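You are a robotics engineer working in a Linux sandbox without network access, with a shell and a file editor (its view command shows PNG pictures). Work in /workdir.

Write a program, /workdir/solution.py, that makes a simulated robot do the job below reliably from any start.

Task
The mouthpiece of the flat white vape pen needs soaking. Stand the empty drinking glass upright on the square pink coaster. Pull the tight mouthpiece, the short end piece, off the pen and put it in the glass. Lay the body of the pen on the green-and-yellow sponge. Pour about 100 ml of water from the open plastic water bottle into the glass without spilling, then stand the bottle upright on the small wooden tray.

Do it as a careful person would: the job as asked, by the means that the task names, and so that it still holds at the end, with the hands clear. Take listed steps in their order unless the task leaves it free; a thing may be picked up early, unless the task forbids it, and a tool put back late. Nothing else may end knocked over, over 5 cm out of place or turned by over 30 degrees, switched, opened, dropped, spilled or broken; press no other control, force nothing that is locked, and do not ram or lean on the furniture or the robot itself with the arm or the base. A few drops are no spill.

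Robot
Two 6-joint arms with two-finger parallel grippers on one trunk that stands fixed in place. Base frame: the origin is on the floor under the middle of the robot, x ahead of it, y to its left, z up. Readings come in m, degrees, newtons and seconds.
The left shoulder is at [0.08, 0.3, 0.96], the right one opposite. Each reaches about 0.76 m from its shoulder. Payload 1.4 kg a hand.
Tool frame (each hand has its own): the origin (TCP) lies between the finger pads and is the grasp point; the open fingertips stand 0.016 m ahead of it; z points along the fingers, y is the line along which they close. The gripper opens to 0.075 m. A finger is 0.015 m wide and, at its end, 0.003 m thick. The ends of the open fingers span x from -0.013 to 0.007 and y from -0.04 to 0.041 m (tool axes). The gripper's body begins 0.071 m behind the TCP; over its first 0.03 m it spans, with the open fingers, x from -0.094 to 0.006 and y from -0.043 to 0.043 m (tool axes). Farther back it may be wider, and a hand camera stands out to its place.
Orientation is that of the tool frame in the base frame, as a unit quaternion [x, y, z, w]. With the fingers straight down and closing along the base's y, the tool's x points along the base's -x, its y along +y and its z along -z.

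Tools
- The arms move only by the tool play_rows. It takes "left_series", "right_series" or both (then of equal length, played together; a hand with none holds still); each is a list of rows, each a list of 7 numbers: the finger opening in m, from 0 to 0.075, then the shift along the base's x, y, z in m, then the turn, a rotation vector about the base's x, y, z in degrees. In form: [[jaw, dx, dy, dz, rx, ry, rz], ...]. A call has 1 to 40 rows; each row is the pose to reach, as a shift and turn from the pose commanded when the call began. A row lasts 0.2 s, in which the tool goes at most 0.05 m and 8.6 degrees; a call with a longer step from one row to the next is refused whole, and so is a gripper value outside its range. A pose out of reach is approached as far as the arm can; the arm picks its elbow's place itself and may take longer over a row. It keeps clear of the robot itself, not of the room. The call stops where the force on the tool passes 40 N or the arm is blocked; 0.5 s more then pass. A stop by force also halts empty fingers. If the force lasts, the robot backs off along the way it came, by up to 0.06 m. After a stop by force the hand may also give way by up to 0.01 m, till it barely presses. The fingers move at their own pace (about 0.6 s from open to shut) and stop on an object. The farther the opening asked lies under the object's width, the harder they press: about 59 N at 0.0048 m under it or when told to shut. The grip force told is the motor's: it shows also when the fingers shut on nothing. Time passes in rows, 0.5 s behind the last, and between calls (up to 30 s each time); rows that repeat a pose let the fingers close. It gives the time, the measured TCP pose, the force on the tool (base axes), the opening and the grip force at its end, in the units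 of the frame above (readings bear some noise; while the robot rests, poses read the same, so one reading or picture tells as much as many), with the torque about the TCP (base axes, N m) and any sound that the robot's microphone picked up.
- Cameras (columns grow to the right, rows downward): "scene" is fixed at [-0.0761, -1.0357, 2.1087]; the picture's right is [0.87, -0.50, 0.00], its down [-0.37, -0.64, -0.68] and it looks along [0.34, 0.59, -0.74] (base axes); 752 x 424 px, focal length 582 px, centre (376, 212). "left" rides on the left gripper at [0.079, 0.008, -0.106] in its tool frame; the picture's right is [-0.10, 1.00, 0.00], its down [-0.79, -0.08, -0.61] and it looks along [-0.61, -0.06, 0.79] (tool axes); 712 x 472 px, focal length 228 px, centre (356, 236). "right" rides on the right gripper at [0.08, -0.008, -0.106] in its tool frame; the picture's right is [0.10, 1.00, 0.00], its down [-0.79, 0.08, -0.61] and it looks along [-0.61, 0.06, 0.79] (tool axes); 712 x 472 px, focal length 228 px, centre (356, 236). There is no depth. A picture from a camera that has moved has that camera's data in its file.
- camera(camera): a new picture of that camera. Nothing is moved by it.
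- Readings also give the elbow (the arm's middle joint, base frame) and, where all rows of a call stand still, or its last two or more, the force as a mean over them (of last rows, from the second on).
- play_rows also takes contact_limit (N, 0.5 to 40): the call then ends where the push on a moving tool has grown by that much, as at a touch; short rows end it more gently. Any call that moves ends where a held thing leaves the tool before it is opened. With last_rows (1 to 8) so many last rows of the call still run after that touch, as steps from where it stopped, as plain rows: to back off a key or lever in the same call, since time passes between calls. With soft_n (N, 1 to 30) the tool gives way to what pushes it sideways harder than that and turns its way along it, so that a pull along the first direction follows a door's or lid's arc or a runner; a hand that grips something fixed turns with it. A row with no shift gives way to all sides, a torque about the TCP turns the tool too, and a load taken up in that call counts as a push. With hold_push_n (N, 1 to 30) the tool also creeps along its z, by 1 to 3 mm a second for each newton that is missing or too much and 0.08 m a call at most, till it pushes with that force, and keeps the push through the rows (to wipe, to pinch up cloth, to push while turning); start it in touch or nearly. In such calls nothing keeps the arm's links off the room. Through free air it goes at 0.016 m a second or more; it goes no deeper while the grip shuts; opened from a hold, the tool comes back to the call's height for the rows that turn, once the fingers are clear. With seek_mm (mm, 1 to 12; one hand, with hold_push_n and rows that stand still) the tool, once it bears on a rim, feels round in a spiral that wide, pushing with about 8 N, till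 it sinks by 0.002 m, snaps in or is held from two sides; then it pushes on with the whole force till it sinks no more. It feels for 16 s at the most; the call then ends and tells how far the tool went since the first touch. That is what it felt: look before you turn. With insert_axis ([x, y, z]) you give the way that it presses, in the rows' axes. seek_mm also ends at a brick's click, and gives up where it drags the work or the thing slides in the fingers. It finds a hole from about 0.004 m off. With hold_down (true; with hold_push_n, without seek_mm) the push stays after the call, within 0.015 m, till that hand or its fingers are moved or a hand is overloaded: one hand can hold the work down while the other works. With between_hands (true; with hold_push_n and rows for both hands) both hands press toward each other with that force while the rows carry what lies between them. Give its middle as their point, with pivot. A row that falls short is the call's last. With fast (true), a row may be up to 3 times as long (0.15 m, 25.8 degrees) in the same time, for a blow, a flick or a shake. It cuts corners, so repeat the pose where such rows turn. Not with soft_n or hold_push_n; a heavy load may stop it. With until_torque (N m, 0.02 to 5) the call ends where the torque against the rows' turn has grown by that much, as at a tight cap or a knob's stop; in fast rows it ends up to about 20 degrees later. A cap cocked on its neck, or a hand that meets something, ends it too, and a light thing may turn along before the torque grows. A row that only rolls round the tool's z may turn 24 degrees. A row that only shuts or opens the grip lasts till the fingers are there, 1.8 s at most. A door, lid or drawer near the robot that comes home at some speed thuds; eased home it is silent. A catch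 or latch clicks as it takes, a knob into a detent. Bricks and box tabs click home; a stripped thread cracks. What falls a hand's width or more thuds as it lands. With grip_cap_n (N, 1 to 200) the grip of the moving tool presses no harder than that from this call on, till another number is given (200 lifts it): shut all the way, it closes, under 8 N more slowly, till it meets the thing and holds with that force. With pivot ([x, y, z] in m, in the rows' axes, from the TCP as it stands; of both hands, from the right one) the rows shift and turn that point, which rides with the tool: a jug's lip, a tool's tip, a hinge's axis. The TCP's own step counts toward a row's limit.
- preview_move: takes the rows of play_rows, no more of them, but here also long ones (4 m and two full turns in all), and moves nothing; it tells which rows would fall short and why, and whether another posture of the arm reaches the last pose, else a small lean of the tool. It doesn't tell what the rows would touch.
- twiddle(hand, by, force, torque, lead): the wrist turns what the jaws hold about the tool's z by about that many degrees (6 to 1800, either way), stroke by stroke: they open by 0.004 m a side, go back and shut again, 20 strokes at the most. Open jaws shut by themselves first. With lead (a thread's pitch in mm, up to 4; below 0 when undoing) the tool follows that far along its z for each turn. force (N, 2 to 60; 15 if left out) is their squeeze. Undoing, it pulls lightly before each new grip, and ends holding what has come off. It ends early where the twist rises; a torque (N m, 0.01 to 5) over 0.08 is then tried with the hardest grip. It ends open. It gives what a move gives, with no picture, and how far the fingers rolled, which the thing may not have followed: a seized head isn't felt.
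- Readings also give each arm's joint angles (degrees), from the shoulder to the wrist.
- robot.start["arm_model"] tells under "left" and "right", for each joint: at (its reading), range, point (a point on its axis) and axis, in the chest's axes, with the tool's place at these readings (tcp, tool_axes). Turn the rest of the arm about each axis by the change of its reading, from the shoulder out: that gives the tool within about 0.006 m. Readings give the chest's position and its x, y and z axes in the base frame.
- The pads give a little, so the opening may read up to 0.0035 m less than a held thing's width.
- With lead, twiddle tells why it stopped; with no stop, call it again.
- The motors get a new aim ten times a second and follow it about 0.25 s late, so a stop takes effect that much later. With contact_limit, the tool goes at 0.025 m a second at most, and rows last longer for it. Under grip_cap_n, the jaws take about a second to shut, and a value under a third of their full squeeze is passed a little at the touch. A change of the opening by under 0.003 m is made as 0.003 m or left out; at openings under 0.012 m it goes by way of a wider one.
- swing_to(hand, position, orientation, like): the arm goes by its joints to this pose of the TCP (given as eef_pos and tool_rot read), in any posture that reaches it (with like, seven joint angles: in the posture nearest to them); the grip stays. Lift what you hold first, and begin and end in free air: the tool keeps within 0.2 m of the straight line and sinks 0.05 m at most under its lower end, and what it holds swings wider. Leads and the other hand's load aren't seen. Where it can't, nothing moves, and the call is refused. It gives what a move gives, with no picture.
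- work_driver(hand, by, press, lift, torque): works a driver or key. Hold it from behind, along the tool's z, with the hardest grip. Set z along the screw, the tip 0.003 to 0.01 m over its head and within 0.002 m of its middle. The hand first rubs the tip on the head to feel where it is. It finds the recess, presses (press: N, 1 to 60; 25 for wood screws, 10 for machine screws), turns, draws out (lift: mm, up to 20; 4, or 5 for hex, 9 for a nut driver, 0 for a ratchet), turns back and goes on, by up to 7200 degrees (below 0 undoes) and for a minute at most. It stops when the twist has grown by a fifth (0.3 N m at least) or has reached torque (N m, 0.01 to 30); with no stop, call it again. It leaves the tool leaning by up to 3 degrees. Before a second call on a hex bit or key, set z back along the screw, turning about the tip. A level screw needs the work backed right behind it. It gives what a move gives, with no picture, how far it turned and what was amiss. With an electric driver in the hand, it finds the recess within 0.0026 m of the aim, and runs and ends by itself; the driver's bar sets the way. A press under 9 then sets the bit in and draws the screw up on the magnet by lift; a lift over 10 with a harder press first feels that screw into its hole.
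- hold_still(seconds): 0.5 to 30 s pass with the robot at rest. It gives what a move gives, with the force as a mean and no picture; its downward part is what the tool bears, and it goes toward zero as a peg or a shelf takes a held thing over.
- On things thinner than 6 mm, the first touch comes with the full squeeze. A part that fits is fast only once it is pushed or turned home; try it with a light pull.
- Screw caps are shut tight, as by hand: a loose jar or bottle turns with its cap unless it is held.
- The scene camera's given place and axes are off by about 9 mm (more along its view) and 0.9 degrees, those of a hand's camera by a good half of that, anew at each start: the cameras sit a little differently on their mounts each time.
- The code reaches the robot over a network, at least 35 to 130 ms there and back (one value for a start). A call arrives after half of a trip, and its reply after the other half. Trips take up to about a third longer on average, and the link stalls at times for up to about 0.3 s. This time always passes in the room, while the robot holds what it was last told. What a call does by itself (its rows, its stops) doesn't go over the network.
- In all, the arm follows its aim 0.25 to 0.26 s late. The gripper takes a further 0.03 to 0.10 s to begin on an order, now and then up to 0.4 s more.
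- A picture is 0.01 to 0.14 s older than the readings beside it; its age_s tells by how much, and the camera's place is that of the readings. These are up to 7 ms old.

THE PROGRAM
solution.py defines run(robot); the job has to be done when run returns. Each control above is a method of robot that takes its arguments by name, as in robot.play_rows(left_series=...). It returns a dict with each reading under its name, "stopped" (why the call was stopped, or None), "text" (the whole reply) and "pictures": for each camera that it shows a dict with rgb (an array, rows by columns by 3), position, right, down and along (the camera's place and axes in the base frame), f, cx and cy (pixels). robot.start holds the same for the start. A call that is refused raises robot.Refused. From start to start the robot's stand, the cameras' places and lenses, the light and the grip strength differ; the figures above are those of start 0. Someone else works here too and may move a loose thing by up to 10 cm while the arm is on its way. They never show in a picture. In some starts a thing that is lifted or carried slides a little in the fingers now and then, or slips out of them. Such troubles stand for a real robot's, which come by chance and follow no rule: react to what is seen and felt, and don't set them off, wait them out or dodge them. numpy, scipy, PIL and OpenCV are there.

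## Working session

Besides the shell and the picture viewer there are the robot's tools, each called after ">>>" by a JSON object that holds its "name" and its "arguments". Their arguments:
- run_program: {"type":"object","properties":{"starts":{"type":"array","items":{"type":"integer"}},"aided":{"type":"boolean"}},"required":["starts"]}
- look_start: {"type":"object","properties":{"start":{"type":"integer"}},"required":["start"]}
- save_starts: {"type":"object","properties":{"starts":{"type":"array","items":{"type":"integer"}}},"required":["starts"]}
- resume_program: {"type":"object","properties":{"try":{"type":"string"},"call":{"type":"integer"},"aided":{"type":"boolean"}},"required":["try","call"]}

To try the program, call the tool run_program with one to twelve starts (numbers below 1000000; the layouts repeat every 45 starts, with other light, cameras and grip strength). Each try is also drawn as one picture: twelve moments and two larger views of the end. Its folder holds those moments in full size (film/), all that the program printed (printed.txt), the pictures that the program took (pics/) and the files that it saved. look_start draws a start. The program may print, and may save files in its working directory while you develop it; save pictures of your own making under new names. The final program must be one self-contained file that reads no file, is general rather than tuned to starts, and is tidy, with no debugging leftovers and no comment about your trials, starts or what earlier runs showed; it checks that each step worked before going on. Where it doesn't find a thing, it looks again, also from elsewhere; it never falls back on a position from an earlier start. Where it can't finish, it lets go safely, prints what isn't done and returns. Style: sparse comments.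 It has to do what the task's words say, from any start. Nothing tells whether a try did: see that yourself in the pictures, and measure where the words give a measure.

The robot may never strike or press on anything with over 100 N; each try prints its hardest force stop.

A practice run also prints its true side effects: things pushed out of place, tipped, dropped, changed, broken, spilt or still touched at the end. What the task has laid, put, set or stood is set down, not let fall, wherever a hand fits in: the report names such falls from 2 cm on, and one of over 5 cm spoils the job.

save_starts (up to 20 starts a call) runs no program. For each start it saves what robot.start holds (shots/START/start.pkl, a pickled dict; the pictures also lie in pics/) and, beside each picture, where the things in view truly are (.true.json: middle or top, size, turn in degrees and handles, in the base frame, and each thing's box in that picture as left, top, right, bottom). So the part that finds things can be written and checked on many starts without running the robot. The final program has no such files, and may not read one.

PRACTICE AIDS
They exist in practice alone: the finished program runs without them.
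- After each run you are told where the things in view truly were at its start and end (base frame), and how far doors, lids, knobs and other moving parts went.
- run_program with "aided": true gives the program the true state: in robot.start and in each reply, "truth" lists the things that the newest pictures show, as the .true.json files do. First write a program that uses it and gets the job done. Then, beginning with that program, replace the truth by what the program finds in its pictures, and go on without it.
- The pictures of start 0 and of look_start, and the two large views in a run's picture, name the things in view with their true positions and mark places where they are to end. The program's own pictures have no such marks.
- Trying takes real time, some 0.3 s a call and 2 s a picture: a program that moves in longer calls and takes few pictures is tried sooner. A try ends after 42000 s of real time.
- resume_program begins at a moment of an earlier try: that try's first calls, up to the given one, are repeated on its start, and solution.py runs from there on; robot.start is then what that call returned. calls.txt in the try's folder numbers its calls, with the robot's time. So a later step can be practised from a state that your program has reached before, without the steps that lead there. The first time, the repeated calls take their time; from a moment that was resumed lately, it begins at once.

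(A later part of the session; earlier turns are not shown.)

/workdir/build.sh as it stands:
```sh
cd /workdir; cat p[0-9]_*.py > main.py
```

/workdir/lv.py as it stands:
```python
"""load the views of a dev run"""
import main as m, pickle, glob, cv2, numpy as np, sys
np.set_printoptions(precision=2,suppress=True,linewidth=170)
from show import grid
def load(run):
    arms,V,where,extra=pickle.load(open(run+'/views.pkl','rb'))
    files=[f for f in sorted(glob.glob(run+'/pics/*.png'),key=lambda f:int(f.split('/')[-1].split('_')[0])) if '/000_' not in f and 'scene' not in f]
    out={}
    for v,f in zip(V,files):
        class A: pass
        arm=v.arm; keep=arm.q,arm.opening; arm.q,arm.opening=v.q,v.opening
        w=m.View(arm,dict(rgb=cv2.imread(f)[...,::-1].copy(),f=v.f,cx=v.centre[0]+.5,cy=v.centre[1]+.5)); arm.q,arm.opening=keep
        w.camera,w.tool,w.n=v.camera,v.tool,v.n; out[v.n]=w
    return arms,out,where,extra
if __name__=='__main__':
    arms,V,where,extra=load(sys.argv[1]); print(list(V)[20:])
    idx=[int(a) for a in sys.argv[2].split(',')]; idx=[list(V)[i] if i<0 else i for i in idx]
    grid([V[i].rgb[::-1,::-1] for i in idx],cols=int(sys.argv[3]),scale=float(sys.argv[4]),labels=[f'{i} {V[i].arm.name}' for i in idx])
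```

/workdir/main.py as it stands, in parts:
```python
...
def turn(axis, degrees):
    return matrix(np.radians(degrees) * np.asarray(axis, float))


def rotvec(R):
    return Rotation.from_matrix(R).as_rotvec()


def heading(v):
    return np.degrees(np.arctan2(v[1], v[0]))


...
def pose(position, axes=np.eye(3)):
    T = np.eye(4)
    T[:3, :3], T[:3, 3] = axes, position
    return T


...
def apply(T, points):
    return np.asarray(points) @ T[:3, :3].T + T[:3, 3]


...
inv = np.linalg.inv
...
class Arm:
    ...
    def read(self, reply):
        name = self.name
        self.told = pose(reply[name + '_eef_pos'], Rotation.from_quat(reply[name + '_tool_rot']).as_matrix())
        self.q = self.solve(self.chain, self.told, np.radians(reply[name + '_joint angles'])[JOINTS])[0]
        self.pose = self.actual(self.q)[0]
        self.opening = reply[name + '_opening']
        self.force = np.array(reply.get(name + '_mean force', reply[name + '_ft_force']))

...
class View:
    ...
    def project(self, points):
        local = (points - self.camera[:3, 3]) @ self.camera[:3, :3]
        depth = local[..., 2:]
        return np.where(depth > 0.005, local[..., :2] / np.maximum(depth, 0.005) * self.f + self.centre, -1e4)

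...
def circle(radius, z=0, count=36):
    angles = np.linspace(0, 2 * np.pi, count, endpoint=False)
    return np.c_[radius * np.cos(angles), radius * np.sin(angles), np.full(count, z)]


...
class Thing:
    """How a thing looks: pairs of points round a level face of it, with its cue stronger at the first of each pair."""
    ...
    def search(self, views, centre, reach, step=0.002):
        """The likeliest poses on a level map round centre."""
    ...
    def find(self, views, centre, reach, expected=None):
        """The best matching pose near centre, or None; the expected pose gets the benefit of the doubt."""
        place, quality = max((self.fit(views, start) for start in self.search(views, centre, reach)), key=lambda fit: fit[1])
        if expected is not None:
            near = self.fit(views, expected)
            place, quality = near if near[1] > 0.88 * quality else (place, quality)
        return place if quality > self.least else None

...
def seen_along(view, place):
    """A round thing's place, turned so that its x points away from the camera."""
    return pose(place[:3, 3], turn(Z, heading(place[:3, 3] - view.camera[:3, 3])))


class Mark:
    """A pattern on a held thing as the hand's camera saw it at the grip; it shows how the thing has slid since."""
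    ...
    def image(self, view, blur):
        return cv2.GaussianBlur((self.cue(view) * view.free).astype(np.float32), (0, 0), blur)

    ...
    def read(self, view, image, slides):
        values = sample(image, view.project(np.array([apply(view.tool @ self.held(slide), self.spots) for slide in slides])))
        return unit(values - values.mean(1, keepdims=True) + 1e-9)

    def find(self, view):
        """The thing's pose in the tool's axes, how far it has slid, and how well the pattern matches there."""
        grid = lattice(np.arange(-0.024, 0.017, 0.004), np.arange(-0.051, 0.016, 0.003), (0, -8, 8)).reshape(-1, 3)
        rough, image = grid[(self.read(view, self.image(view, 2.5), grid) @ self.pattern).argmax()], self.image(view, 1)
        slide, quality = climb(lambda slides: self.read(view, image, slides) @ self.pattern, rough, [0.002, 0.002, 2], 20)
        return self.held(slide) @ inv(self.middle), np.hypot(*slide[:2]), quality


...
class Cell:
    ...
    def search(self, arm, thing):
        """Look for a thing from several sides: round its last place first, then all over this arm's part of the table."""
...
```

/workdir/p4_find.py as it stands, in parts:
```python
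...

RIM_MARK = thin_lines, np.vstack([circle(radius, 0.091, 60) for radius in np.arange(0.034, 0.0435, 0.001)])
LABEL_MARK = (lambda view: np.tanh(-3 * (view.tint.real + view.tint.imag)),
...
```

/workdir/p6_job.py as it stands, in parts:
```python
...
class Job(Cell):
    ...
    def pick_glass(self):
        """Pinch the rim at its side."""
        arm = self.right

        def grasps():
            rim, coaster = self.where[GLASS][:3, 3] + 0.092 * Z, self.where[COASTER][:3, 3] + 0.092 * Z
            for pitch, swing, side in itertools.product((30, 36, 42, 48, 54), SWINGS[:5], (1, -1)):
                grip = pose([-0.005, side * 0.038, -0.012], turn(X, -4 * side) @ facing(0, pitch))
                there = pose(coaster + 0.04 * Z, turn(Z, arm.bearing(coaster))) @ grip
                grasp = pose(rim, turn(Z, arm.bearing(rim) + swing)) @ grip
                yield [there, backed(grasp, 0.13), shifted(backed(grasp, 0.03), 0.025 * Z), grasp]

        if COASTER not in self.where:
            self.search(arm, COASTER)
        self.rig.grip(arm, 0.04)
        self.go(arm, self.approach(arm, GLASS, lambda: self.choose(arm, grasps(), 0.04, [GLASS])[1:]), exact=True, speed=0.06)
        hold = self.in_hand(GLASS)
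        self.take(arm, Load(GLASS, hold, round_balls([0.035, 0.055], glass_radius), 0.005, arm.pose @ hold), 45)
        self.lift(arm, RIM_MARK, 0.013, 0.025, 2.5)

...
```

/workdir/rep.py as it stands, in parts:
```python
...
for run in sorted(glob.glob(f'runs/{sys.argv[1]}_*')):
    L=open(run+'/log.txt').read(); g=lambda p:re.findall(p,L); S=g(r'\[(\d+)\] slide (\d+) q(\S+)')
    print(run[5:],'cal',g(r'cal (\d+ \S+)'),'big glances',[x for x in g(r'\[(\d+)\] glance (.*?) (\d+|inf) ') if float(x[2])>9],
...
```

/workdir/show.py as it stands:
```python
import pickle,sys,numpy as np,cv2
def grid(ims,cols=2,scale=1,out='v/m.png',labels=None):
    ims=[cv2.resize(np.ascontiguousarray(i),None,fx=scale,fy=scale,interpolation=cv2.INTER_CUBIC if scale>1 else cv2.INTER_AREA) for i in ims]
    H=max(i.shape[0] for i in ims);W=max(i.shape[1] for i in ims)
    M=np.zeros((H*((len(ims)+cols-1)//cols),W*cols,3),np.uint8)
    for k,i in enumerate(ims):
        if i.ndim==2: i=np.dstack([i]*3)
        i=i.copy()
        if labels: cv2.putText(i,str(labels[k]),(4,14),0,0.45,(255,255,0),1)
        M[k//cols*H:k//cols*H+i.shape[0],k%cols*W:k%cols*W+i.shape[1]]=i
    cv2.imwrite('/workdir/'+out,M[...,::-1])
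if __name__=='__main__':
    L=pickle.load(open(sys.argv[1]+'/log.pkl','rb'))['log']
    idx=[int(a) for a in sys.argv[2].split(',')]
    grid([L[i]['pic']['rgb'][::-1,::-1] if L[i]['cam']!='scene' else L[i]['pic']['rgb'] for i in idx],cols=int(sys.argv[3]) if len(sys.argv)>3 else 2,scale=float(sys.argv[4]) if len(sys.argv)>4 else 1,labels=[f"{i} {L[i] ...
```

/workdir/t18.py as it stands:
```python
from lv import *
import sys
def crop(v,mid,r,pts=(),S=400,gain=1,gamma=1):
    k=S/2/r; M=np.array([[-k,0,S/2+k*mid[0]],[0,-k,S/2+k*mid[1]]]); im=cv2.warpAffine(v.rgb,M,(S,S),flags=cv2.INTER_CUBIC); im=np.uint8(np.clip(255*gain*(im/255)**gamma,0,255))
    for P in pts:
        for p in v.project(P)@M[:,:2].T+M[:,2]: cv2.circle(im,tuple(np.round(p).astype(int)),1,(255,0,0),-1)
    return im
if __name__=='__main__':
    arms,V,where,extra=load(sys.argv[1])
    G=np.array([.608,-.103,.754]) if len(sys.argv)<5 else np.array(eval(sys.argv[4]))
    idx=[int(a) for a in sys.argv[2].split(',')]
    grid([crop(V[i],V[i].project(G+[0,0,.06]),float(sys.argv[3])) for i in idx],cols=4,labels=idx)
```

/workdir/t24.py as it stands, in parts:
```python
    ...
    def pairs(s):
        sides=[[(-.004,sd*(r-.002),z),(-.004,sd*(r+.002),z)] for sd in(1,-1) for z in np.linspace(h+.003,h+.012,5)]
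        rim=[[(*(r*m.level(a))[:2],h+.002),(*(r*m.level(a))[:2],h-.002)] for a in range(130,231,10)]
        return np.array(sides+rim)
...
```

View /workdir/v/m.png

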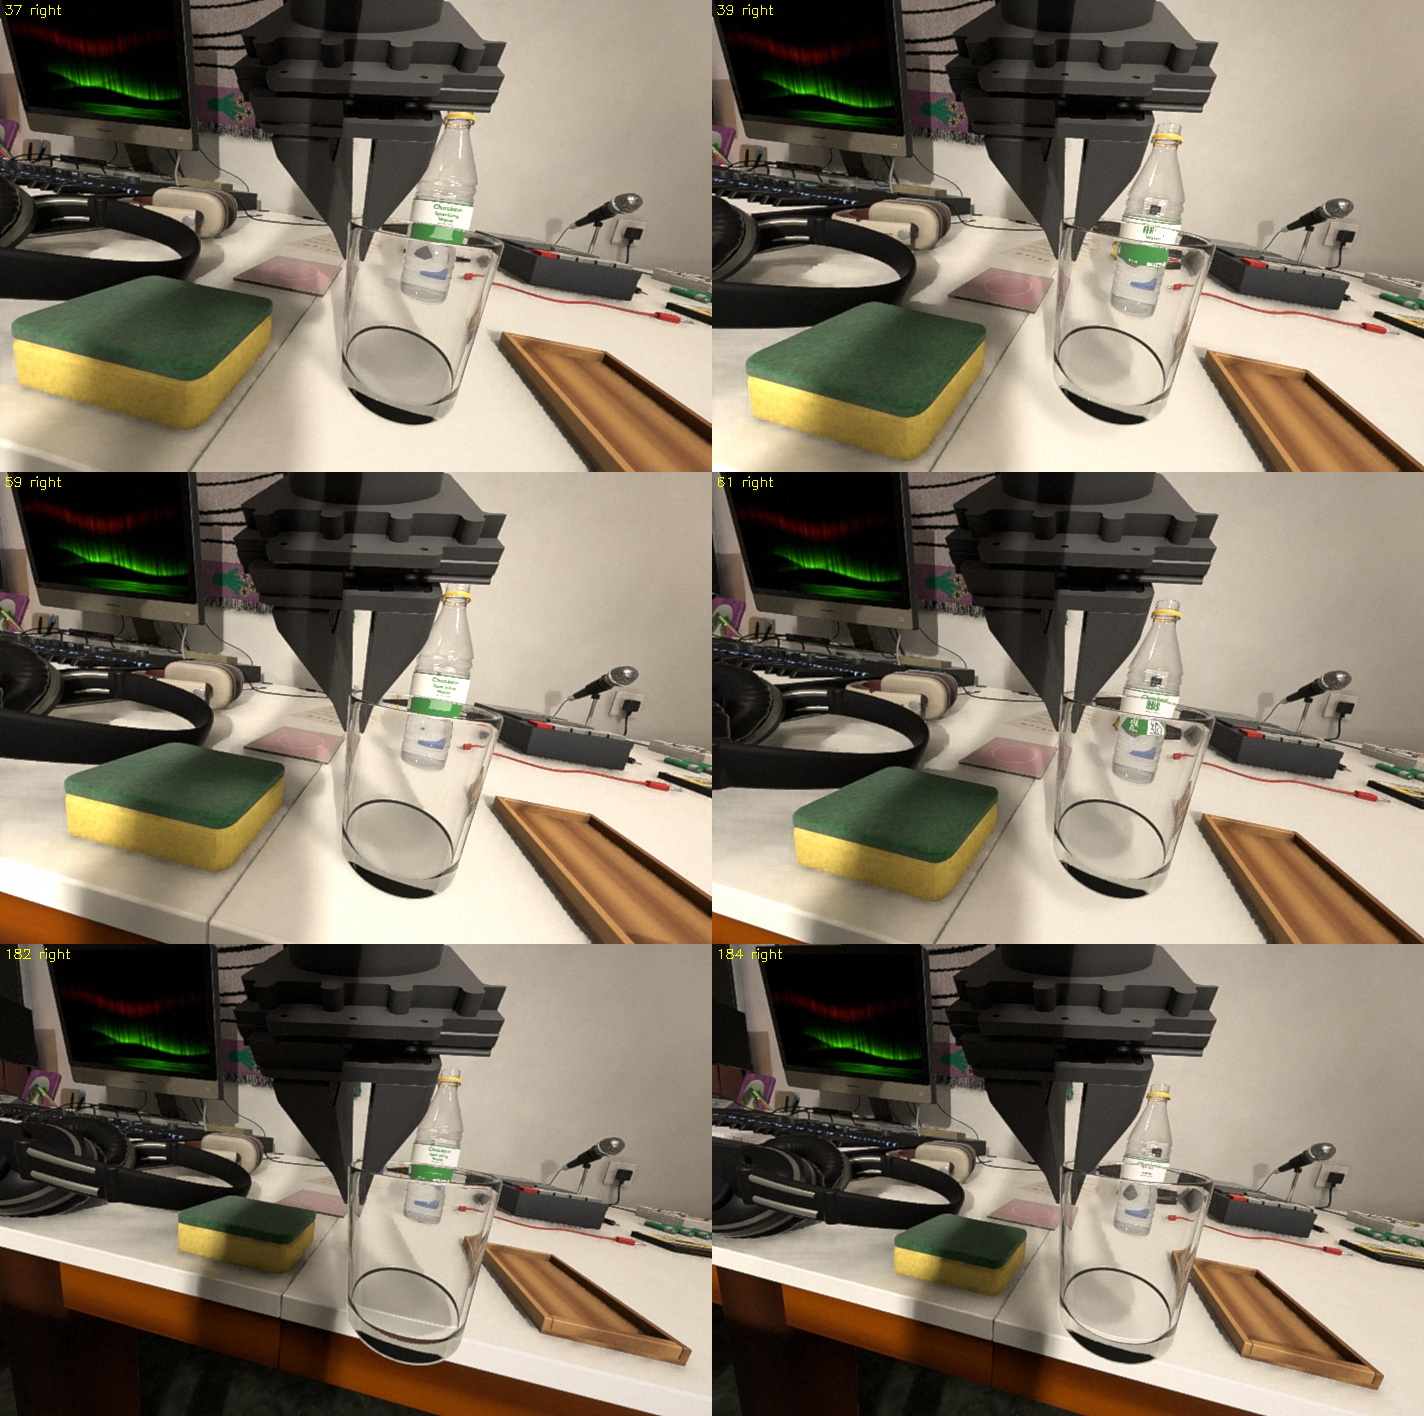

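```bash
cd /workdir && cat > t30.py <<'E'
from lv import *
import re
def cases(run):
    L=open(run+'/log.txt').read().splitlines(); out=[]; G=None; cur=None
    arms,V,where,extra=load(run)
    for l in L:
        n=int(re.match(r'\[(\d+)\]',l).group(1)) if l.startswith('[') else 0
        g=re.search(r'glance glass \S+ \[(.*)\]',l)
        if g: G=np.array([float(x) for x in g.group(1).split()])/1000
        if 'grip r (0, 45)' in l and n+1 in V:
            v=V[n+1]; T=v.tool
            cur=(v,m.inv(T)@m.pose(G,m.turn(m.Z,m.heading(np.cross(T[:3,1],m.Z)))),[]); out.append(cur)
        elif 'grip r' in l: cur=None
        elif cur and ' slide ' in l: cur[2].append(V[n])
    return out
ring=lambda z,a,b:np.vstack([m.circle(r,z,60) for r in np.arange(a,b,0.001)])
RIM=ring(.091,.034,.0435); FL=ring(.012,.025,.037)
if __name__=='__main__':
  for run in sorted(glob.glob('runs/01[89]_*')):
    for v,hold,fol in cases(run):
        marks=[m.Mark(m.thin_lines,s,v,hold) for s in(FL,np.vstack([RIM,FL]))]
        for w in fol:
            s=''
            for k in marks:
                h,sl,q=k.find(w); z=(k.read(w,k.image(w,1),np.zeros((1,3)))@k.pattern)[0]
                s+='  | %3.0f q%.2f z%.2f %4.1f'%(1000*sl,q,z,np.degrees(m.rotvec((m.inv(hold)@h)[:3,:3])[1]))
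            print(run[5:],v.n,w.n,s)
E
python t30.py
```

```text
Traceback (most recent call last):
  File "/workdir/t30.py", line 20, in <module>
    for v,hold,fol in cases(run):
                      ~~~~~^^^^^
  File "/workdir/t30.py", line 5, in cases
    arms,V,where,extra=load(run)
                       ~~~~^^^^^
  File "/workdir/lv.py", line 6, in load
    arms,V,where,extra=pickle.load(open(run+'/views.pkl','rb'))
                       ~~~~~~~~~~~^^^^^^^^^^^^^^^^^^^^^^^^^^^^^
EOFError: Ran out of input
```

```bash
cd /workdir && ls -la runs/01[89]_*/views.pkl; sed -i "s/runs\/01\[89\]_\*/runs\/019_*/" t30.py; python t30.py
```

```text
-rw-r--r-- 1 agent agent      0 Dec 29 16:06 runs/018_start2/views.pkl
-rw-r--r-- 1 agent agent 252122 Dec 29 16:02 runs/018_start5/views.pkl
-rw-r--r-- 1 agent agent 252714 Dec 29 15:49 runs/018_start8/views.pkl
-rw-r--r-- 1 agent agent 240314 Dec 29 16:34 runs/019_start14/views.pkl
-rw-r--r-- 1 agent agent 251852 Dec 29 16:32 runs/019_start2/views.pkl
-rw-r--r-- 1 agent agent 256637 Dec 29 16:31 runs/019_start6/views.pkl
-rw-r--r-- 1 agent agent 205446 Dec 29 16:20 runs/019_start8/views.pkl
019_start14 37 39   |   1 q0.99 z0.98  0.2  |   0 q0.92 z0.91  0.1
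019_start14 37 41   |   0 q0.98 z0.98  0.2  |   0 q0.92 z0.92  0.0
019_start14 37 43   |   0 q0.97 z0.97  0.1  |   0 q0.91 z0.91 -0.0
019_start14 37 45   |   1 q0.95 z0.95  0.1  |   0 q0.89 z0.89 -0.0
019_start14 37 47   |   1 q0.96 z0.96  0.0  |   0 q0.88 z0.88 -0.1
019_start14 37 49   |   1 q0.97 z0.96  0.2  |   0 q0.91 z0.90 -0.0
019_start14 37 51   |   1 q0.96 z0.96  0.7  |   0 q0.89 z0.89  0.0
019_start2 37 39   |   1 q0.97 z0.93  0.5  |   0 q0.86 z0.85 -0.1
019_start2 37 41   |   2 q0.97 z0.92  0.5  |   0 q0.87 z0.86 -0.0
019_start2 37 43   |   2 q0.96 z0.90  0.5  |   0 q0.89 z0.85 -0.0
019_start2 37 45   |   2 q0.93 z0.88  0.3  |   0 q0.85 z0.83 -0.1
019_start2 37 47   |   2 q0.93 z0.86  0.6  |   0 q0.82 z0.79 -0.1
019_start2 37 49   |   2 q0.94 z0.88  0.7  |   1 q0.86 z0.81 -0.2
019_start2 37 51   |   2 q0.95 z0.90  0.9  |   1 q0.87 z0.83 -0.1
019_start6 37 39   |   0 q0.99 z0.99  0.2  |   0 q0.90 z0.90 -0.0
019_start6 37 41   |   0 q0.98 z0.98  0.1  |   0 q0.88 z0.88 -0.0
019_start6 37 43   |   0 q0.96 z0.95 -0.1  |   0 q0.80 z0.80 -0.1
019_start6 37 45   |   0 q0.94 z0.94 -0.1  |   1 q0.68 z0.67 -0.1
019_start6 66 68   |   1 q0.86 z0.86 -0.4  |   0 q0.82 z0.81 -0.3
019_start6 87 89   |   1 q0.93 z0.92 -0.2  |   0 q0.89 z0.89  0.0
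019_start6 87 91   |   1 q0.92 z0.91  0.2  |   0 q0.90 z0.90  0.0
019_start6 87 93   |   1 q0.91 z0.91  0.3  |   0 q0.87 z0.87 -0.0
019_start6 87 95   |   1 q0.93 z0.93  0.1  |   0 q0.84 z0.84  0.0
019_start6 87 97   |   1 q0.93 z0.92  0.5  |   0 q0.91 z0.91  0.1
019_start8 37 39   |   0 q0.99 z0.99  0.1  |   0 q0.92 z0.92  0.0
019_start8 59 61   |   1 q0.99 z0.98  0.2  |   3 q0.81 z0.77  2.7
019_start8 81 83   |   1 q0.99 z0.98  0.1  |   0 q0.88 z0.87 -0.1
019_start8 102 104   |   0 q0.99 z0.99  0.1  |   0 q0.85 z0.85  0.0
019_start8 124 126   |   1 q0.99 z0.98  0.3  |   0 q0.86 z0.86 -0.2
019_start8 146 148   |   1 q0.95 z0.93 -1.0  |   1 q0.83 z0.80 -0.5
019_start8 164 166   |   0 q0.91 z0.89 -0.9  |   1 q0.82 z0.81 -0.2
019_start8 182 184   |   0 q0.90 z0.88 -0.9  |   0 q0.81 z0.81 -0.3
019_start8 200 202   |   0 q0.94 z0.90 -1.1  |   0 q0.84 z0.83 -0.4
```

```bash
cd /workdir && python - <<'E'
import re
s=open('p4_find.py').read()
s=s.replace("RIM_MARK = thin_lines, np.vstack([circle(radius, 0.091, 60) for radius in np.arange(0.034, 0.0435, 0.001)])","FOOT_MARK = thin_lines, np.vstack([circle(radius, 0.012, 60) for radius in np.arange(0.025, 0.037, 0.001)])")
open('p4_find.py','w').write(s)
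s=open('p6_job.py').read().replace('RIM_MARK','FOOT_MARK'); open('p6_job.py','w').write(s)
E
sh build.sh; grep -n "find\|glance" runs/019_start2/log.txt | sed -n 1,60p | cut -c1-120; grep -i "sponge" runs/019_start2/*.txt | grep -v log.txt | head
```

```text
2:[29] find coaster 20 (611 -50 747 h1) [0.64, 0.11, 0.1]
3:[29] find sponge 20 (450 -43 747 h90) [0.42, 0.31, 0.31]
4:[29] find tray 20 (479 -300 747 h-0) [0.46, 0.26, 0.25]
5:[29] find glass 20 (480 -170 749 h0) [0.45, 0.09, 0.06]
6:[29] find bottle 20 (626 -214 747 h0) [0.26, 0.16, 0.1]
7:[29] find pen 20 (496 316 747 h-22) [0.68, 0.53, 0.27, 0.27]
10:[32] find glass 1 (479 -169 750 h0) [0.5, 0.5, 0.09, 0.07]
11:[32] glance glass 2 [ 479. -169.  750.]
13:[34] find glass 1 (480 -170 750 h0) [0.57, 0.57, 0.16, 0.16]
14:[34] glance glass 2 [ 480. -170.  750.]
31:[52] find coaster 1 (614 -48 747 h1) [0.52, 0.46, 0.26, 0.24]
32:[52] glance coaster 4 [614. -48. 747.]
39:[59] find glass 1 (611 -49 752 h24) [0.56, 0.56, 0.12, 0.1]
40:[59] glance glass 5 [611. -49. 752.]
43:[62] find pen 1 (500 315 747 h-23) [0.97, 0.97, 0.81, 0.75]
44:[62] glance pen 4 [500. 315. 747.]
46:[64] find pen 1 (501 315 747 h-21) [0.94, 0.76, 0.69, 0.67]
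47:[64] glance pen 2 [501. 315. 747.]
71:[85] find glass 1 (612 -48 751 h24) [0.57, 0.57, 0.13, 0.12]
72:[85] glance glass 1 [612. -48. 751.]
74:[87] find glass 1 (613 -49 751 h24) [0.51, 0.5, 0.11, 0.09]
75:[87] glance glass 0 [613. -49. 751.]
82:[94] find glass 1 (611 -48 752 h24) [0.67, 0.64, 0.09, 0.08]
83:[94] glance glass 2 [611. -48. 752.]
87:[98] find sponge 1 (451 -45 747 h90) [0.42, 0.42, 0.42, 0.34]
88:[98] glance sponge 3 [451. -45. 747.]
90:[100] find sponge 1 (439 -22 747 h-0) [0.43, 0.43, 0.37, 0.26]
91:[100] glance sponge 90 [451. -45. 747.]
95:[106] find sponge 3 (448 -41 747 h92) [0.39, 0.33, 0.27]
98:[109] find sponge 1 (448 -47 747 h90) [0.38, 0.38, 0.38, 0.34]
99:[109] glance sponge 6 [448. -47. 747.]
101:[111] find sponge 1 (459 -20 747 h-3) [0.42, 0.41, 0.37, 0.28]
102:[111] glance sponge 87 [448. -47. 747.]
106:[117] find sponge 3 (448 -42 747 h91) [0.36, 0.33, 0.28]
109:[120] find sponge 1 (448 -47 747 h90) [0.38, 0.38, 0.38, 0.34]
110:[120] glance sponge 5 [448. -47. 747.]
112:[122] find sponge 1 (436 -23 747 h-1) [0.44, 0.42, 0.36, 0.27]
113:[122] glance sponge 90 [448. -47. 747.]
117:[128] find sponge 3 (447 -41 747 h92) [0.37, 0.33, 0.28]
120:[131] find sponge 1 (448 -36 747 h90) [0.38, 0.38, 0.38, 0.33]
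121:[131] glance sponge 5 [448. -36. 747.]
123:[133] find sponge 1 (452 -37 747 h86) [0.35, 0.35, 0.35, 0.33]
124:[133] glance sponge 4 [452. -37. 747.]
137:[146] find bottle 1 None [0.16, 0.15, 0.09, 0.05]
138:[146] glance bottle inf [ 626. -214.  747.]
142:[152] find bottle 3 (625 -209 747 h0) [0.33, 0.12, 0.1]
144:[154] find bottle 1 None [0.15, 0.07, 0.05, 0.0]
145:[154] glance bottle inf [ 625. -209.  747.]
149:[160] find bottle 3 (626 -209 747 h0) [0.35, 0.12, 0.1]
151:[162] find bottle 1 (612 -214 747 h0) [0.16, 0.16, 0.05, 0.04]
152:[162] glance bottle 1 [ 626. -210.  753.]
154:[164] find bottle 1 (627 -210 753 h10) [0.31, 0.29, 0.28, 0.1]
155:[164] glance bottle 1 [ 627. -209.  753.]
164:[174] find glass 1 (610 -49 752 h24) [0.4, 0.36, 0.36, 0.15]
165:[174] glance glass 1 [610. -49. 752.]
300:[268] find tray 1 (478 -296 747 h0) [0.39, 0.39, 0.35, 0.35]
301:[268] glance tray 4 [ 478. -296.  747.]
311:[278] find bottle 1 (462 -300 751 h0) [0.25, 0.07, 0.01, 0.01]
312:[278] glance bottle 26 [ 462. -300.  751.]
```

```bash
cd /workdir && cat > t31.py <<'E'
from t18 import *
arms,V,where,extra=load('runs/019_start2')
ims=[];lab=[]
S=np.array([.45,-.04,.78]);B=np.array([.626,-.21,.92])
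for i in (98,100,111,133):
    v=V[i];c=v.project(S);ims.append(crop(v,c,110,S=350));lab.append(i)
for i in (98,100,111,133):
    v=V[i];c=v.project(S);keep=v.rgb;v.rgb=np.uint8(255*np.dstack([m.SPONGE.cue(v)]*3));ims.append(crop(v,c,110,S=350));v.rgb=keep;lab.append(i)
for i in (146,154,162,164):
    v=V[i];c=v.project(B);ims.append(crop(v,c,90,S=350));lab.append(i)
for i in (146,154,162,164):
    v=V[i];c=v.project(B);keep=v.rgb;v.rgb=np.uint8(255*np.dstack([m.BOTTLE.cue(v)]*3)*v.free[...,None]);ims.append(crop(v,c,90,S=350));v.rgb=keep;lab.append(i)
grid(ims,cols=4,labels=lab)
E
python t31.py && echo ok
```

```text
ok
```

View /workdir/v/m.png

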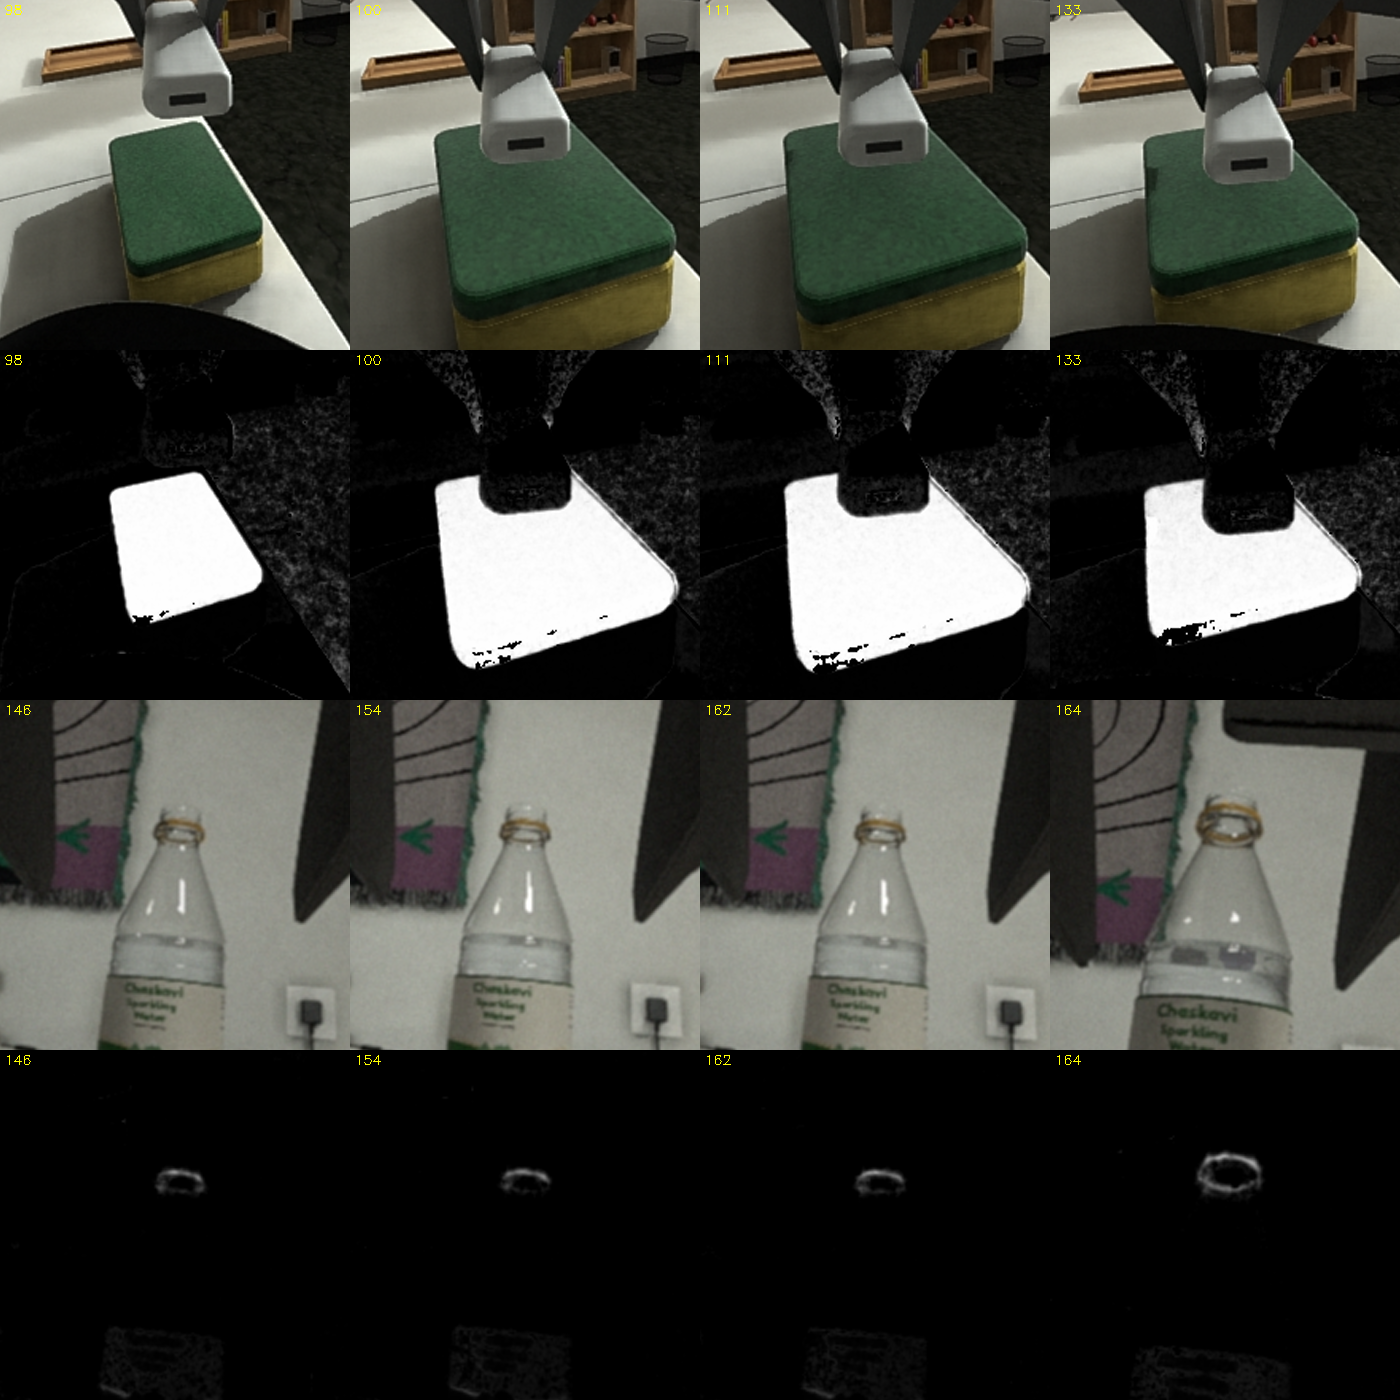

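```bash
cd /workdir && python - <<'E'
import json,glob
f=sorted(glob.glob('shots/3/pics/*scene.true.json'))[0]
for t in json.load(open(f))['things'] if isinstance(json.load(open(f)),dict) else json.load(open(f)):
    if any(k in str(t.get('name')) for k in('sponge','bottle','pen','mouth','glass')): print(t)
E
cat > t32.py <<'E'
from t18 import *
import re
def glances(run,name):
    out=[]
    for l in open(run+'/log.txt'):
        g=re.match(r'\[(\d+)\] glance %s (\S+) \[(.*)\]'%name,l)
        if g: out.append((int(g.group(1)),float(g.group(2)),np.array([float(x) for x in g.group(3).split()])/1000))
    return out
if __name__=='__main__':
  D=[]
  for run in sorted(glob.glob('runs/01[5-9]_*')):
    try: arms,V,where,extra=load(run)
    except Exception as e: continue
    for name in('sponge','bottle'):
        for n,d,p in glances(run,name):
            if n in V:
                v=V[n]; v.arm=None; v.shade=v.shade.astype(np.float16); del v.tint; D.append((run[5:],name,n,d,p,v))
  pickle.dump(D,open('glances.pkl','wb')); print(len(D))
E
python t32.py; ls -la glances.pkl
```

```text
{'name': 'drinking glass', 'centre': [0.48, -0.22, 0.796], 'size': [0.08, 0.078, 0.092], 'yaw': -90.0, 'tilt': 0, 'foot_top_z': [0.75, 0.842], 'box': [481, 189, 532, 247]}
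{'name': 'vape pen', 'centre': [0.459, 0.282, 0.756], 'size': [0.022, 0.012, 0.083], 'yaw': 68.0, 'tilt': 90, 'foot_top_z': [0.75, 0.762], 'box': [206, 171, 242, 214]}
{'name': 'vape mouthpiece', 'centre': [0.509, 0.262, 0.756], 'size': [0.022, 0.012, 0.025], 'yaw': 68.0, 'tilt': 90, 'foot_top_z': [0.75, 0.762], 'box': [233, 160, 250, 177]}
{'name': 'sponge', 'centre': [0.45, -0.09, 0.766], 'corners': [[0.48, -0.135, 0.753], [0.48, -0.045, 0.753], [0.42, -0.045, 0.753], [0.42, -0.135, 0.779]], 'top_z': 0.782, 'box': [397, 206, 456, 253]}
{'name': 'water bottle', 'centre': [0.62, -0.26, 0.856], 'size': [0.064, 0.064, 0.213], 'yaw': -90.0, 'tilt': 0, 'foot_top_z': [0.75, 0.963], 'box': [514, 97, 574, 176]}
47
-rw-r--r-- 1 agent agent 94804816 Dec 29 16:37 glances.pkl
```

```bash
cd /workdir && cat > t33.py <<'E'
from t18 import *
import copy
D=pickle.load(open('glances.pkl','rb'))
def fix(v):
    smooth = cv2.GaussianBlur(v.rgb.astype(np.float32), (0, 0), 0.6) + 6
    bright = smooth.sum(2)
    logs = np.log(smooth / np.median(smooth[bright >= np.percentile(bright, 70)], 0))
    v.shade, v.tint = logs.mean(2), (logs[..., 0] - logs[..., 1]) + 1j * (logs[..., 2] - logs[..., 1])
    return v
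if __name__=='__main__':
  ims=[];lab=[]
  for run,name,n,d,p,v in D:
    if name!='sponge': continue
    fix(v); T,q=m.SPONGE.fit([v],m.pose(p,m.turn(m.Z,90)))
    if len(ims)<12:
        P=m.apply(T,m.SPONGE.pairs(1).reshape(-1,3)+.032*m.Z); ims.append(crop(v,v.project(p+.03*m.Z),120,[P],S=350)); lab.append(f'{run} {n} {q:.2f}')
  grid(ims,cols=4,labels=lab)
E
python t33.py && echo ok
```

```text
ok
```

View /workdir/v/m.png

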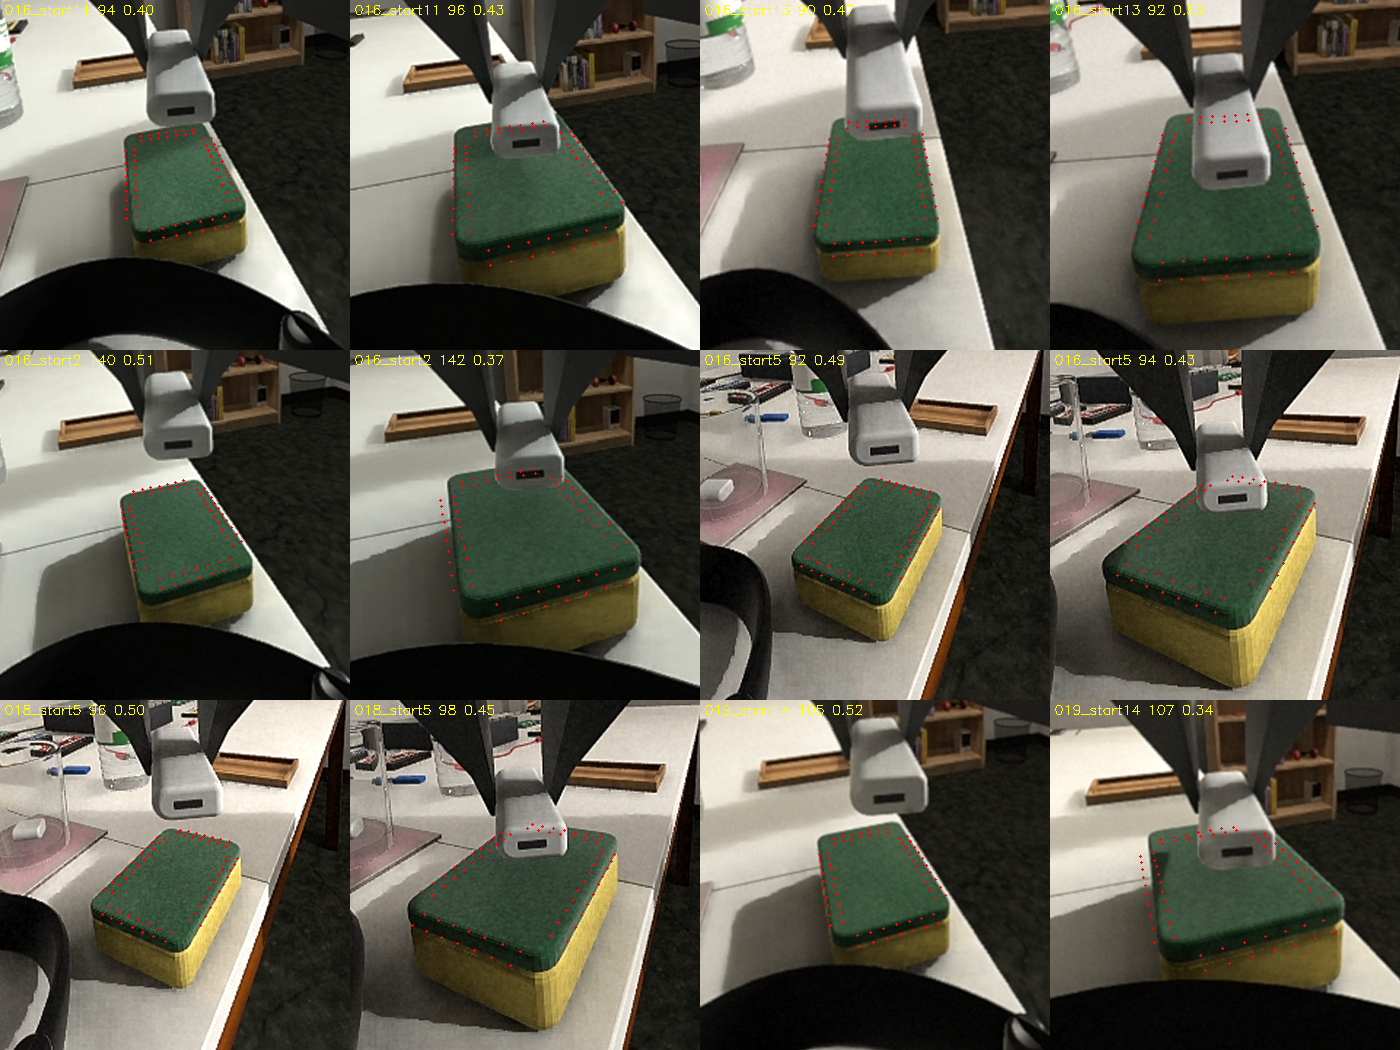

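```bash
cd /workdir && cat > t34.py <<'E'
from t33 import *
R=m.rectangle
def sp(h,ms): return m.Thing('s',h,m.SPONGE.cue,lambda s:np.concatenate([R(-.045,.045,.06,k) for k in ms]),180,.3,[])
VAR={'old':m.SPONGE,'a':sp(.029,[.006]),'b':sp(.029,[.004,.008]),'c':sp(.030,[.003,.009]),'d':sp(.028,[.004,.008])}
for run,name,n,d,p,v in D:
    if name!='sponge': continue
    fix(v); s=''
    for k,t in VAR.items():
        T,q=t.fit([v],m.pose(p,m.turn(m.Z,90)))
        F=[t.fit([v],m.pose(p+[a,b,0],m.turn(m.Z,0)))[1] for a in(-.015,.015) for b in(-.015,.015)]
        s+=' | %.2f %.2f %3.0f %3.0f h%3.0f'%(q,max(F),*(1000*(T[:2,3]-p[:2])),m.heading(T[:3,0]))
    print(run[:11].ljust(11),'%3d'%n,s)
print()
for run,name,n,d,p,v in D:
    if name!='bottle': continue
    fix(v); P=m.pose(np.r_[p[:2],.75])
    c=[m.BOTTLE.fit([v],s) for s in m.BOTTLE.search([v],P[:3,3],[.12,.12])]+[m.BOTTLE.fit([v],P)]
    s=''
    for T,q in c:
        L,ql=m.LABEL.fit([v],m.seen_along(v,T)); s+=' | r%.2f %3.0f l%.2f %3.0f %3.0f %3.0f'%(q,1000*m.gap(T,P)[0],ql,*(1000*(L-P)[:3,3]))
    print(run[:11].ljust(11),'%3d'%n,s)
E
python t34.py
```

```text
016_start11  94  | 0.40 0.33  -0  -0 h 87 | 0.71 0.37  -2  -8 h 91 | 0.65 0.35  -2  -6 h 89 | 0.61 0.34  -2  -4 h 89 | 0.63 0.34  -2  -7 h 89
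016_start11  96  | 0.43 0.41  -0  -1 h 89 | 0.59 0.46  -2  -2 h 86 | 0.51 0.44  -2  -4 h 86 | 0.51 0.42  -1  -4 h 89 | 0.51 0.45  -1  -4 h 90
016_start13  90  | 0.47 0.34  -0   0 h 89 | 0.62 0.38   1  -0 h 88 | 0.61 0.35  -0  -1 h 88 | 0.58 0.35  -1  -2 h 89 | 0.61 0.35  -0  -2 h 89
016_start13  92  | 0.55 0.35   0   0 h 89 | 0.64 0.37  -1  -7 h 89 | 0.61 0.37  -0  -4 h 89 | 0.58 0.35  -0  -3 h 89 | 0.59 0.37  -0   0 h 88
016_start2  140  | 0.51 0.34  -0  -0 h 90 | 0.72 0.37   1   1 h 90 | 0.67 0.34  -1  -1 h 91 | 0.65 0.34  -1  -1 h 90 | 0.65 0.34  -1  -2 h 91
016_start2  142  | 0.37 0.34   1  -2 h 92 | 0.58 0.37  -4  -1 h 88 | 0.52 0.37  -3  -3 h 89 | 0.48 0.36  -2  -3 h 89 | 0.46 0.37  -3   0 h 89
016_start5   92  | 0.49 0.33  -0   1 h 89 | 0.75 0.37   1  -2 h 89 | 0.71 0.35   2  -1 h 89 | 0.68 0.34   1  -2 h 90 | 0.70 0.35   3  -4 h 89
016_start5   94  | 0.43 0.37  -1   0 h 91 | 0.58 0.47   2  -2 h 90 | 0.55 0.45   2  -0 h 90 | 0.53 0.43   1   2 h 90 | 0.52 0.45   3   1 h 90
018_start5   96  | 0.50 0.34   0   0 h 90 | 0.75 0.35   3  -2 h 90 | 0.72 0.35   3  -1 h 90 | 0.67 0.35   2  -2 h 91 | 0.70 0.36   3  -2 h 89
018_start5   98  | 0.45 0.38  -0   0 h 90 | 0.58 0.47   3  -7 h 90 | 0.54 0.44   3  -5 h 90 | 0.53 0.43   2  -2 h 90 | 0.51 0.45   3  -0 h 90
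019_start14 105  | 0.52 0.34  -0   0 h 90 | 0.73 0.37  -0  -8 h 90 | 0.67 0.35  -1  -6 h 90 | 0.66 0.34  -1  -4 h 91 | 0.66 0.35  -1  -7 h 90
019_start14 107  | 0.34 0.36   1   2 h 93 | 0.52 0.37  -5  -1 h 89 | 0.44 0.37  -4  -3 h 89 | 0.41 0.36  -3  -1 h 89 | 0.42 0.36  -4  -3 h 89
019_start2   98  | 0.44 0.34  -0   0 h 90 | 0.73 0.37   0   2 h 91 | 0.65 0.35  -1   1 h 90 | 0.63 0.34  -1   1 h 90 | 0.64 0.36  -1  -1 h 91
019_start2  100  | 0.26 0.43   3  -2 h 90 | 0.56 0.49  -5   6 h 88 | 0.50 0.47  -3   9 h 90 | 0.41 0.44  -2   0 h 90 | 0.45 0.47  -3   5 h 88
019_start2  109  | 0.38 0.34   0   1 h 90 | 0.67 0.36   3  -0 h 90 | 0.64 0.35   2   2 h 90 | 0.60 0.34   2   1 h 90 | 0.62 0.35   2   1 h 89
019_start2  111  | 0.28 0.23   5  -1 h 93 | 0.52 0.49  -1   5 h 89 | 0.47 0.46   0  11 h 90 | 0.38 0.43   2   2 h 91 | 0.35 0.47  -0   0 h 89
019_start2  120  | 0.38 0.34   0   1 h 90 | 0.69 0.36   3   3 h 90 | 0.62 0.35   2   1 h 90 | 0.59 0.35   3   1 h 90 | 0.60 0.35   2   0 h 90
019_start2  122  | 0.27 0.43   5   1 h 88 | 0.54 0.47  -2   7 h 89 | 0.44 0.46  -1   0 h 90 | 0.40 0.43   0   2 h 90 | 0.40 0.48  -1  -1 h 90
019_start2  131  | 0.38 0.34  -0   2 h 90 | 0.60 0.36   2  -1 h 90 | 0.62 0.35   2  -6 h 90 | 0.57 0.35   3  -4 h 90 | 0.59 0.36   2  -7 h 90
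019_start2  133  | 0.34 0.36  -2   0 h 90 | 0.46 0.40  -6  -1 h 89 | 0.43 0.37  -4   1 h 90 | 0.40 0.36  -3   0 h 88 | 0.38 0.38  -2  -0 h 95
019_start6  150  | 0.60 0.35  -0   1 h 90 | 0.76 0.37   0  -2 h 91 | 0.72 0.36  -1  -1 h 89 | 0.70 0.35  -0  -2 h 89 | 0.71 0.36  -1  -2 h 89
019_start6  152  | 0.44 0.36  -0   0 h 90 | 0.55 0.41  -3  -6 h 89 | 0.51 0.41  -3  -4 h 90 | 0.49 0.40  -1  -2 h 92 | 0.47 0.43  -2   1 h 91

016_start11 107  | r0.36   3 l0.45  -0   0   1 | r0.17  22 l0.32  -8   0   3 | r-0.01  27 l0.09  26  13   0 | r0.36   3 l0.45  -0   0   1
016_start11 109  | r0.48   4 l0.54  -0   0   2 | r0.21 161 l0.12 -106 118  -3 | r0.18  31 l0.30 -20   2   7 | r0.48   4 l0.54   0   0   2
016_start13 103  | r0.36   1 l0.44   0   0  -1 | r0.16  19 l0.27 -13  -3   2 | r0.13  26 l0.17  -9  18   4 | r0.36   0 l0.44   0  -0  -1
016_start13 105  | r0.47   3 l0.53   0  -0  -2 | r0.16 159 l0.12 -107 117  -4 | r0.15  25 l0.28 -20   1   3 | r0.47   3 l0.53   0  -0  -2
016_start2  151  | r0.17   7 l0.32  19   4   5 | r0.06  17 l0.20  -2  -3   6 | r0.02  33 l0.13  29  24   2 | r0.17   7 l0.32  19   4   5
016_start2  153  | r0.14   6 l0.30  17   7   6 | r0.07  20 l0.05 -23 -13  -2 | r0.00  33 l0.12  25  21   4 | r0.14   6 l0.30  17   7   6
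016_start2  161  | r0.16   8 l0.32   5   0   5 | r0.06  32 l0.20 -17  -7   6 | r-0.00  20 l0.26  11   1   5 | r0.16   8 l0.32   6   0   5
016_start2  163  | r0.26   6 l0.35  -4  -1   2 | r0.00 151 l0.09 -95 119   2 | r0.05  24 l0.13   9  23   1 | r0.26   6 l0.39  -0  -0   4
016_start5  106  | r0.32   1 l0.41  -0  -1  -0 | r0.14  22 l0.25 -15  -4   2 | r0.03  26 l0.12  21  11  -0 | r0.32   1 l0.41  -0  -0  -1
016_start5  108  | r0.44   4 l0.50   0   1  -2 | r0.14 151 l0.09 -106 110  -3 | r0.10  24 l0.27 -22  -4   0 | r0.44   4 l0.50   0   1  -2
018_start5  111  | r0.31   5 l0.40   9   1   2 | r0.16  14 l0.26 -13  -2   0 | r0.00  34 l0.15  30   6  -1 | r0.31   5 l0.40   9   1   2
018_start5  113  | r0.46   6 l0.52   0   0  -4 | r0.15 158 l0.10 -102 117   2 | r0.14 150 l0.07 -106 106  -5 | r0.46   6 l0.52   0   0  -4
018_start5  212  | r0.36   7 l0.46  -0  -0   4 | r0.11  34 l0.20 -20   5   8 | r0.05  21 l0.19  21  -3   1 | r0.36   7 l0.46  -0  -0   4
019_start14 119  | r0.26   5 l0.37  19   4   6 | r0.08  22 l0.09 -15   1   2 | r0.08  24 l0.05 -14  20   0 | r0.26   5 l0.37  19   4   6
019_start14 121  | r0.23   8 l0.34   6   1   6 | r0.08  26 l0.22 -12   1   8 | r0.08  35 l0.06 -29 -25  -2 | r0.23   9 l0.34   6   1   6
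019_start14 123  | r0.38   5 l0.40   1   0   3 | r0.12 147 l0.10 -103 103  -4 | r0.11  33 l0.22 -21  -8   6 | r0.38   5 l0.40   1   0   3
019_start14 236  | r0.31  15 l0.21 -15   0   0 | r0.10  37 l0.07 -35 -13   0 | r0.03  10 l0.03   1   5  -2 | r0.22  15 l0.38  -0   1   8
019_start2  146  | r0.16   7 l0.31   2   6   4 | r0.05  31 l0.19 -19  -2   5 | r0.05  27 l0.13  -1 -21   6 | r0.16   7 l0.31   1   6   4
019_start2  154  | r0.15   7 l0.31   3   3   4 | r0.07  32 l0.05 -34 -17  -2 | r0.05  25 l0.14  -4  21   4 | r0.15   7 l0.31   3   3   4
019_start2  162  | r0.17   7 l0.32   2   0   4 | r0.05  29 l0.22 -17   1   6 | r0.04  23 l0.16  -2   8   4 | r0.17   7 l0.32   2   0   4
019_start2  164  | r0.28   6 l0.36  -3  -1   1 | r0.10 143 l0.11 -93 117  -1 | r0.08  33 l0.23 -24  -8   6 | r0.28   6 l0.36  -3  -1   1
019_start2  278  | r0.25   2 l0.17  -0   1   1 | r0.07  28 l0.05 -23  -3   3 | r0.14 157 l0.16 -104 119   1 | r0.25   2 l0.17  -1   1   0
019_start6  165  | r0.30   8 l0.36   1   0   3 | r0.11  32 l0.24 -17  -7   5 | r-0.01  21 l0.11  16  -3  -0 | r0.30   7 l0.36   0   0   3
019_start6  167  | r0.47   2 l0.48  -0   0   1 | r0.09  30 l0.20 -25   0   4 | r0.08  24 l0.22  23   2  -1 | r0.46   2 l0.47   1   0   2
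019_start6  282  | r0.38  16 l0.25 -12  -1   2 | r0.06  42 l0.05 -45  -6  -2 | r0.04  11 l0.03   7  -9   0 | r0.35  14 l0.30  -6  -2   6
```

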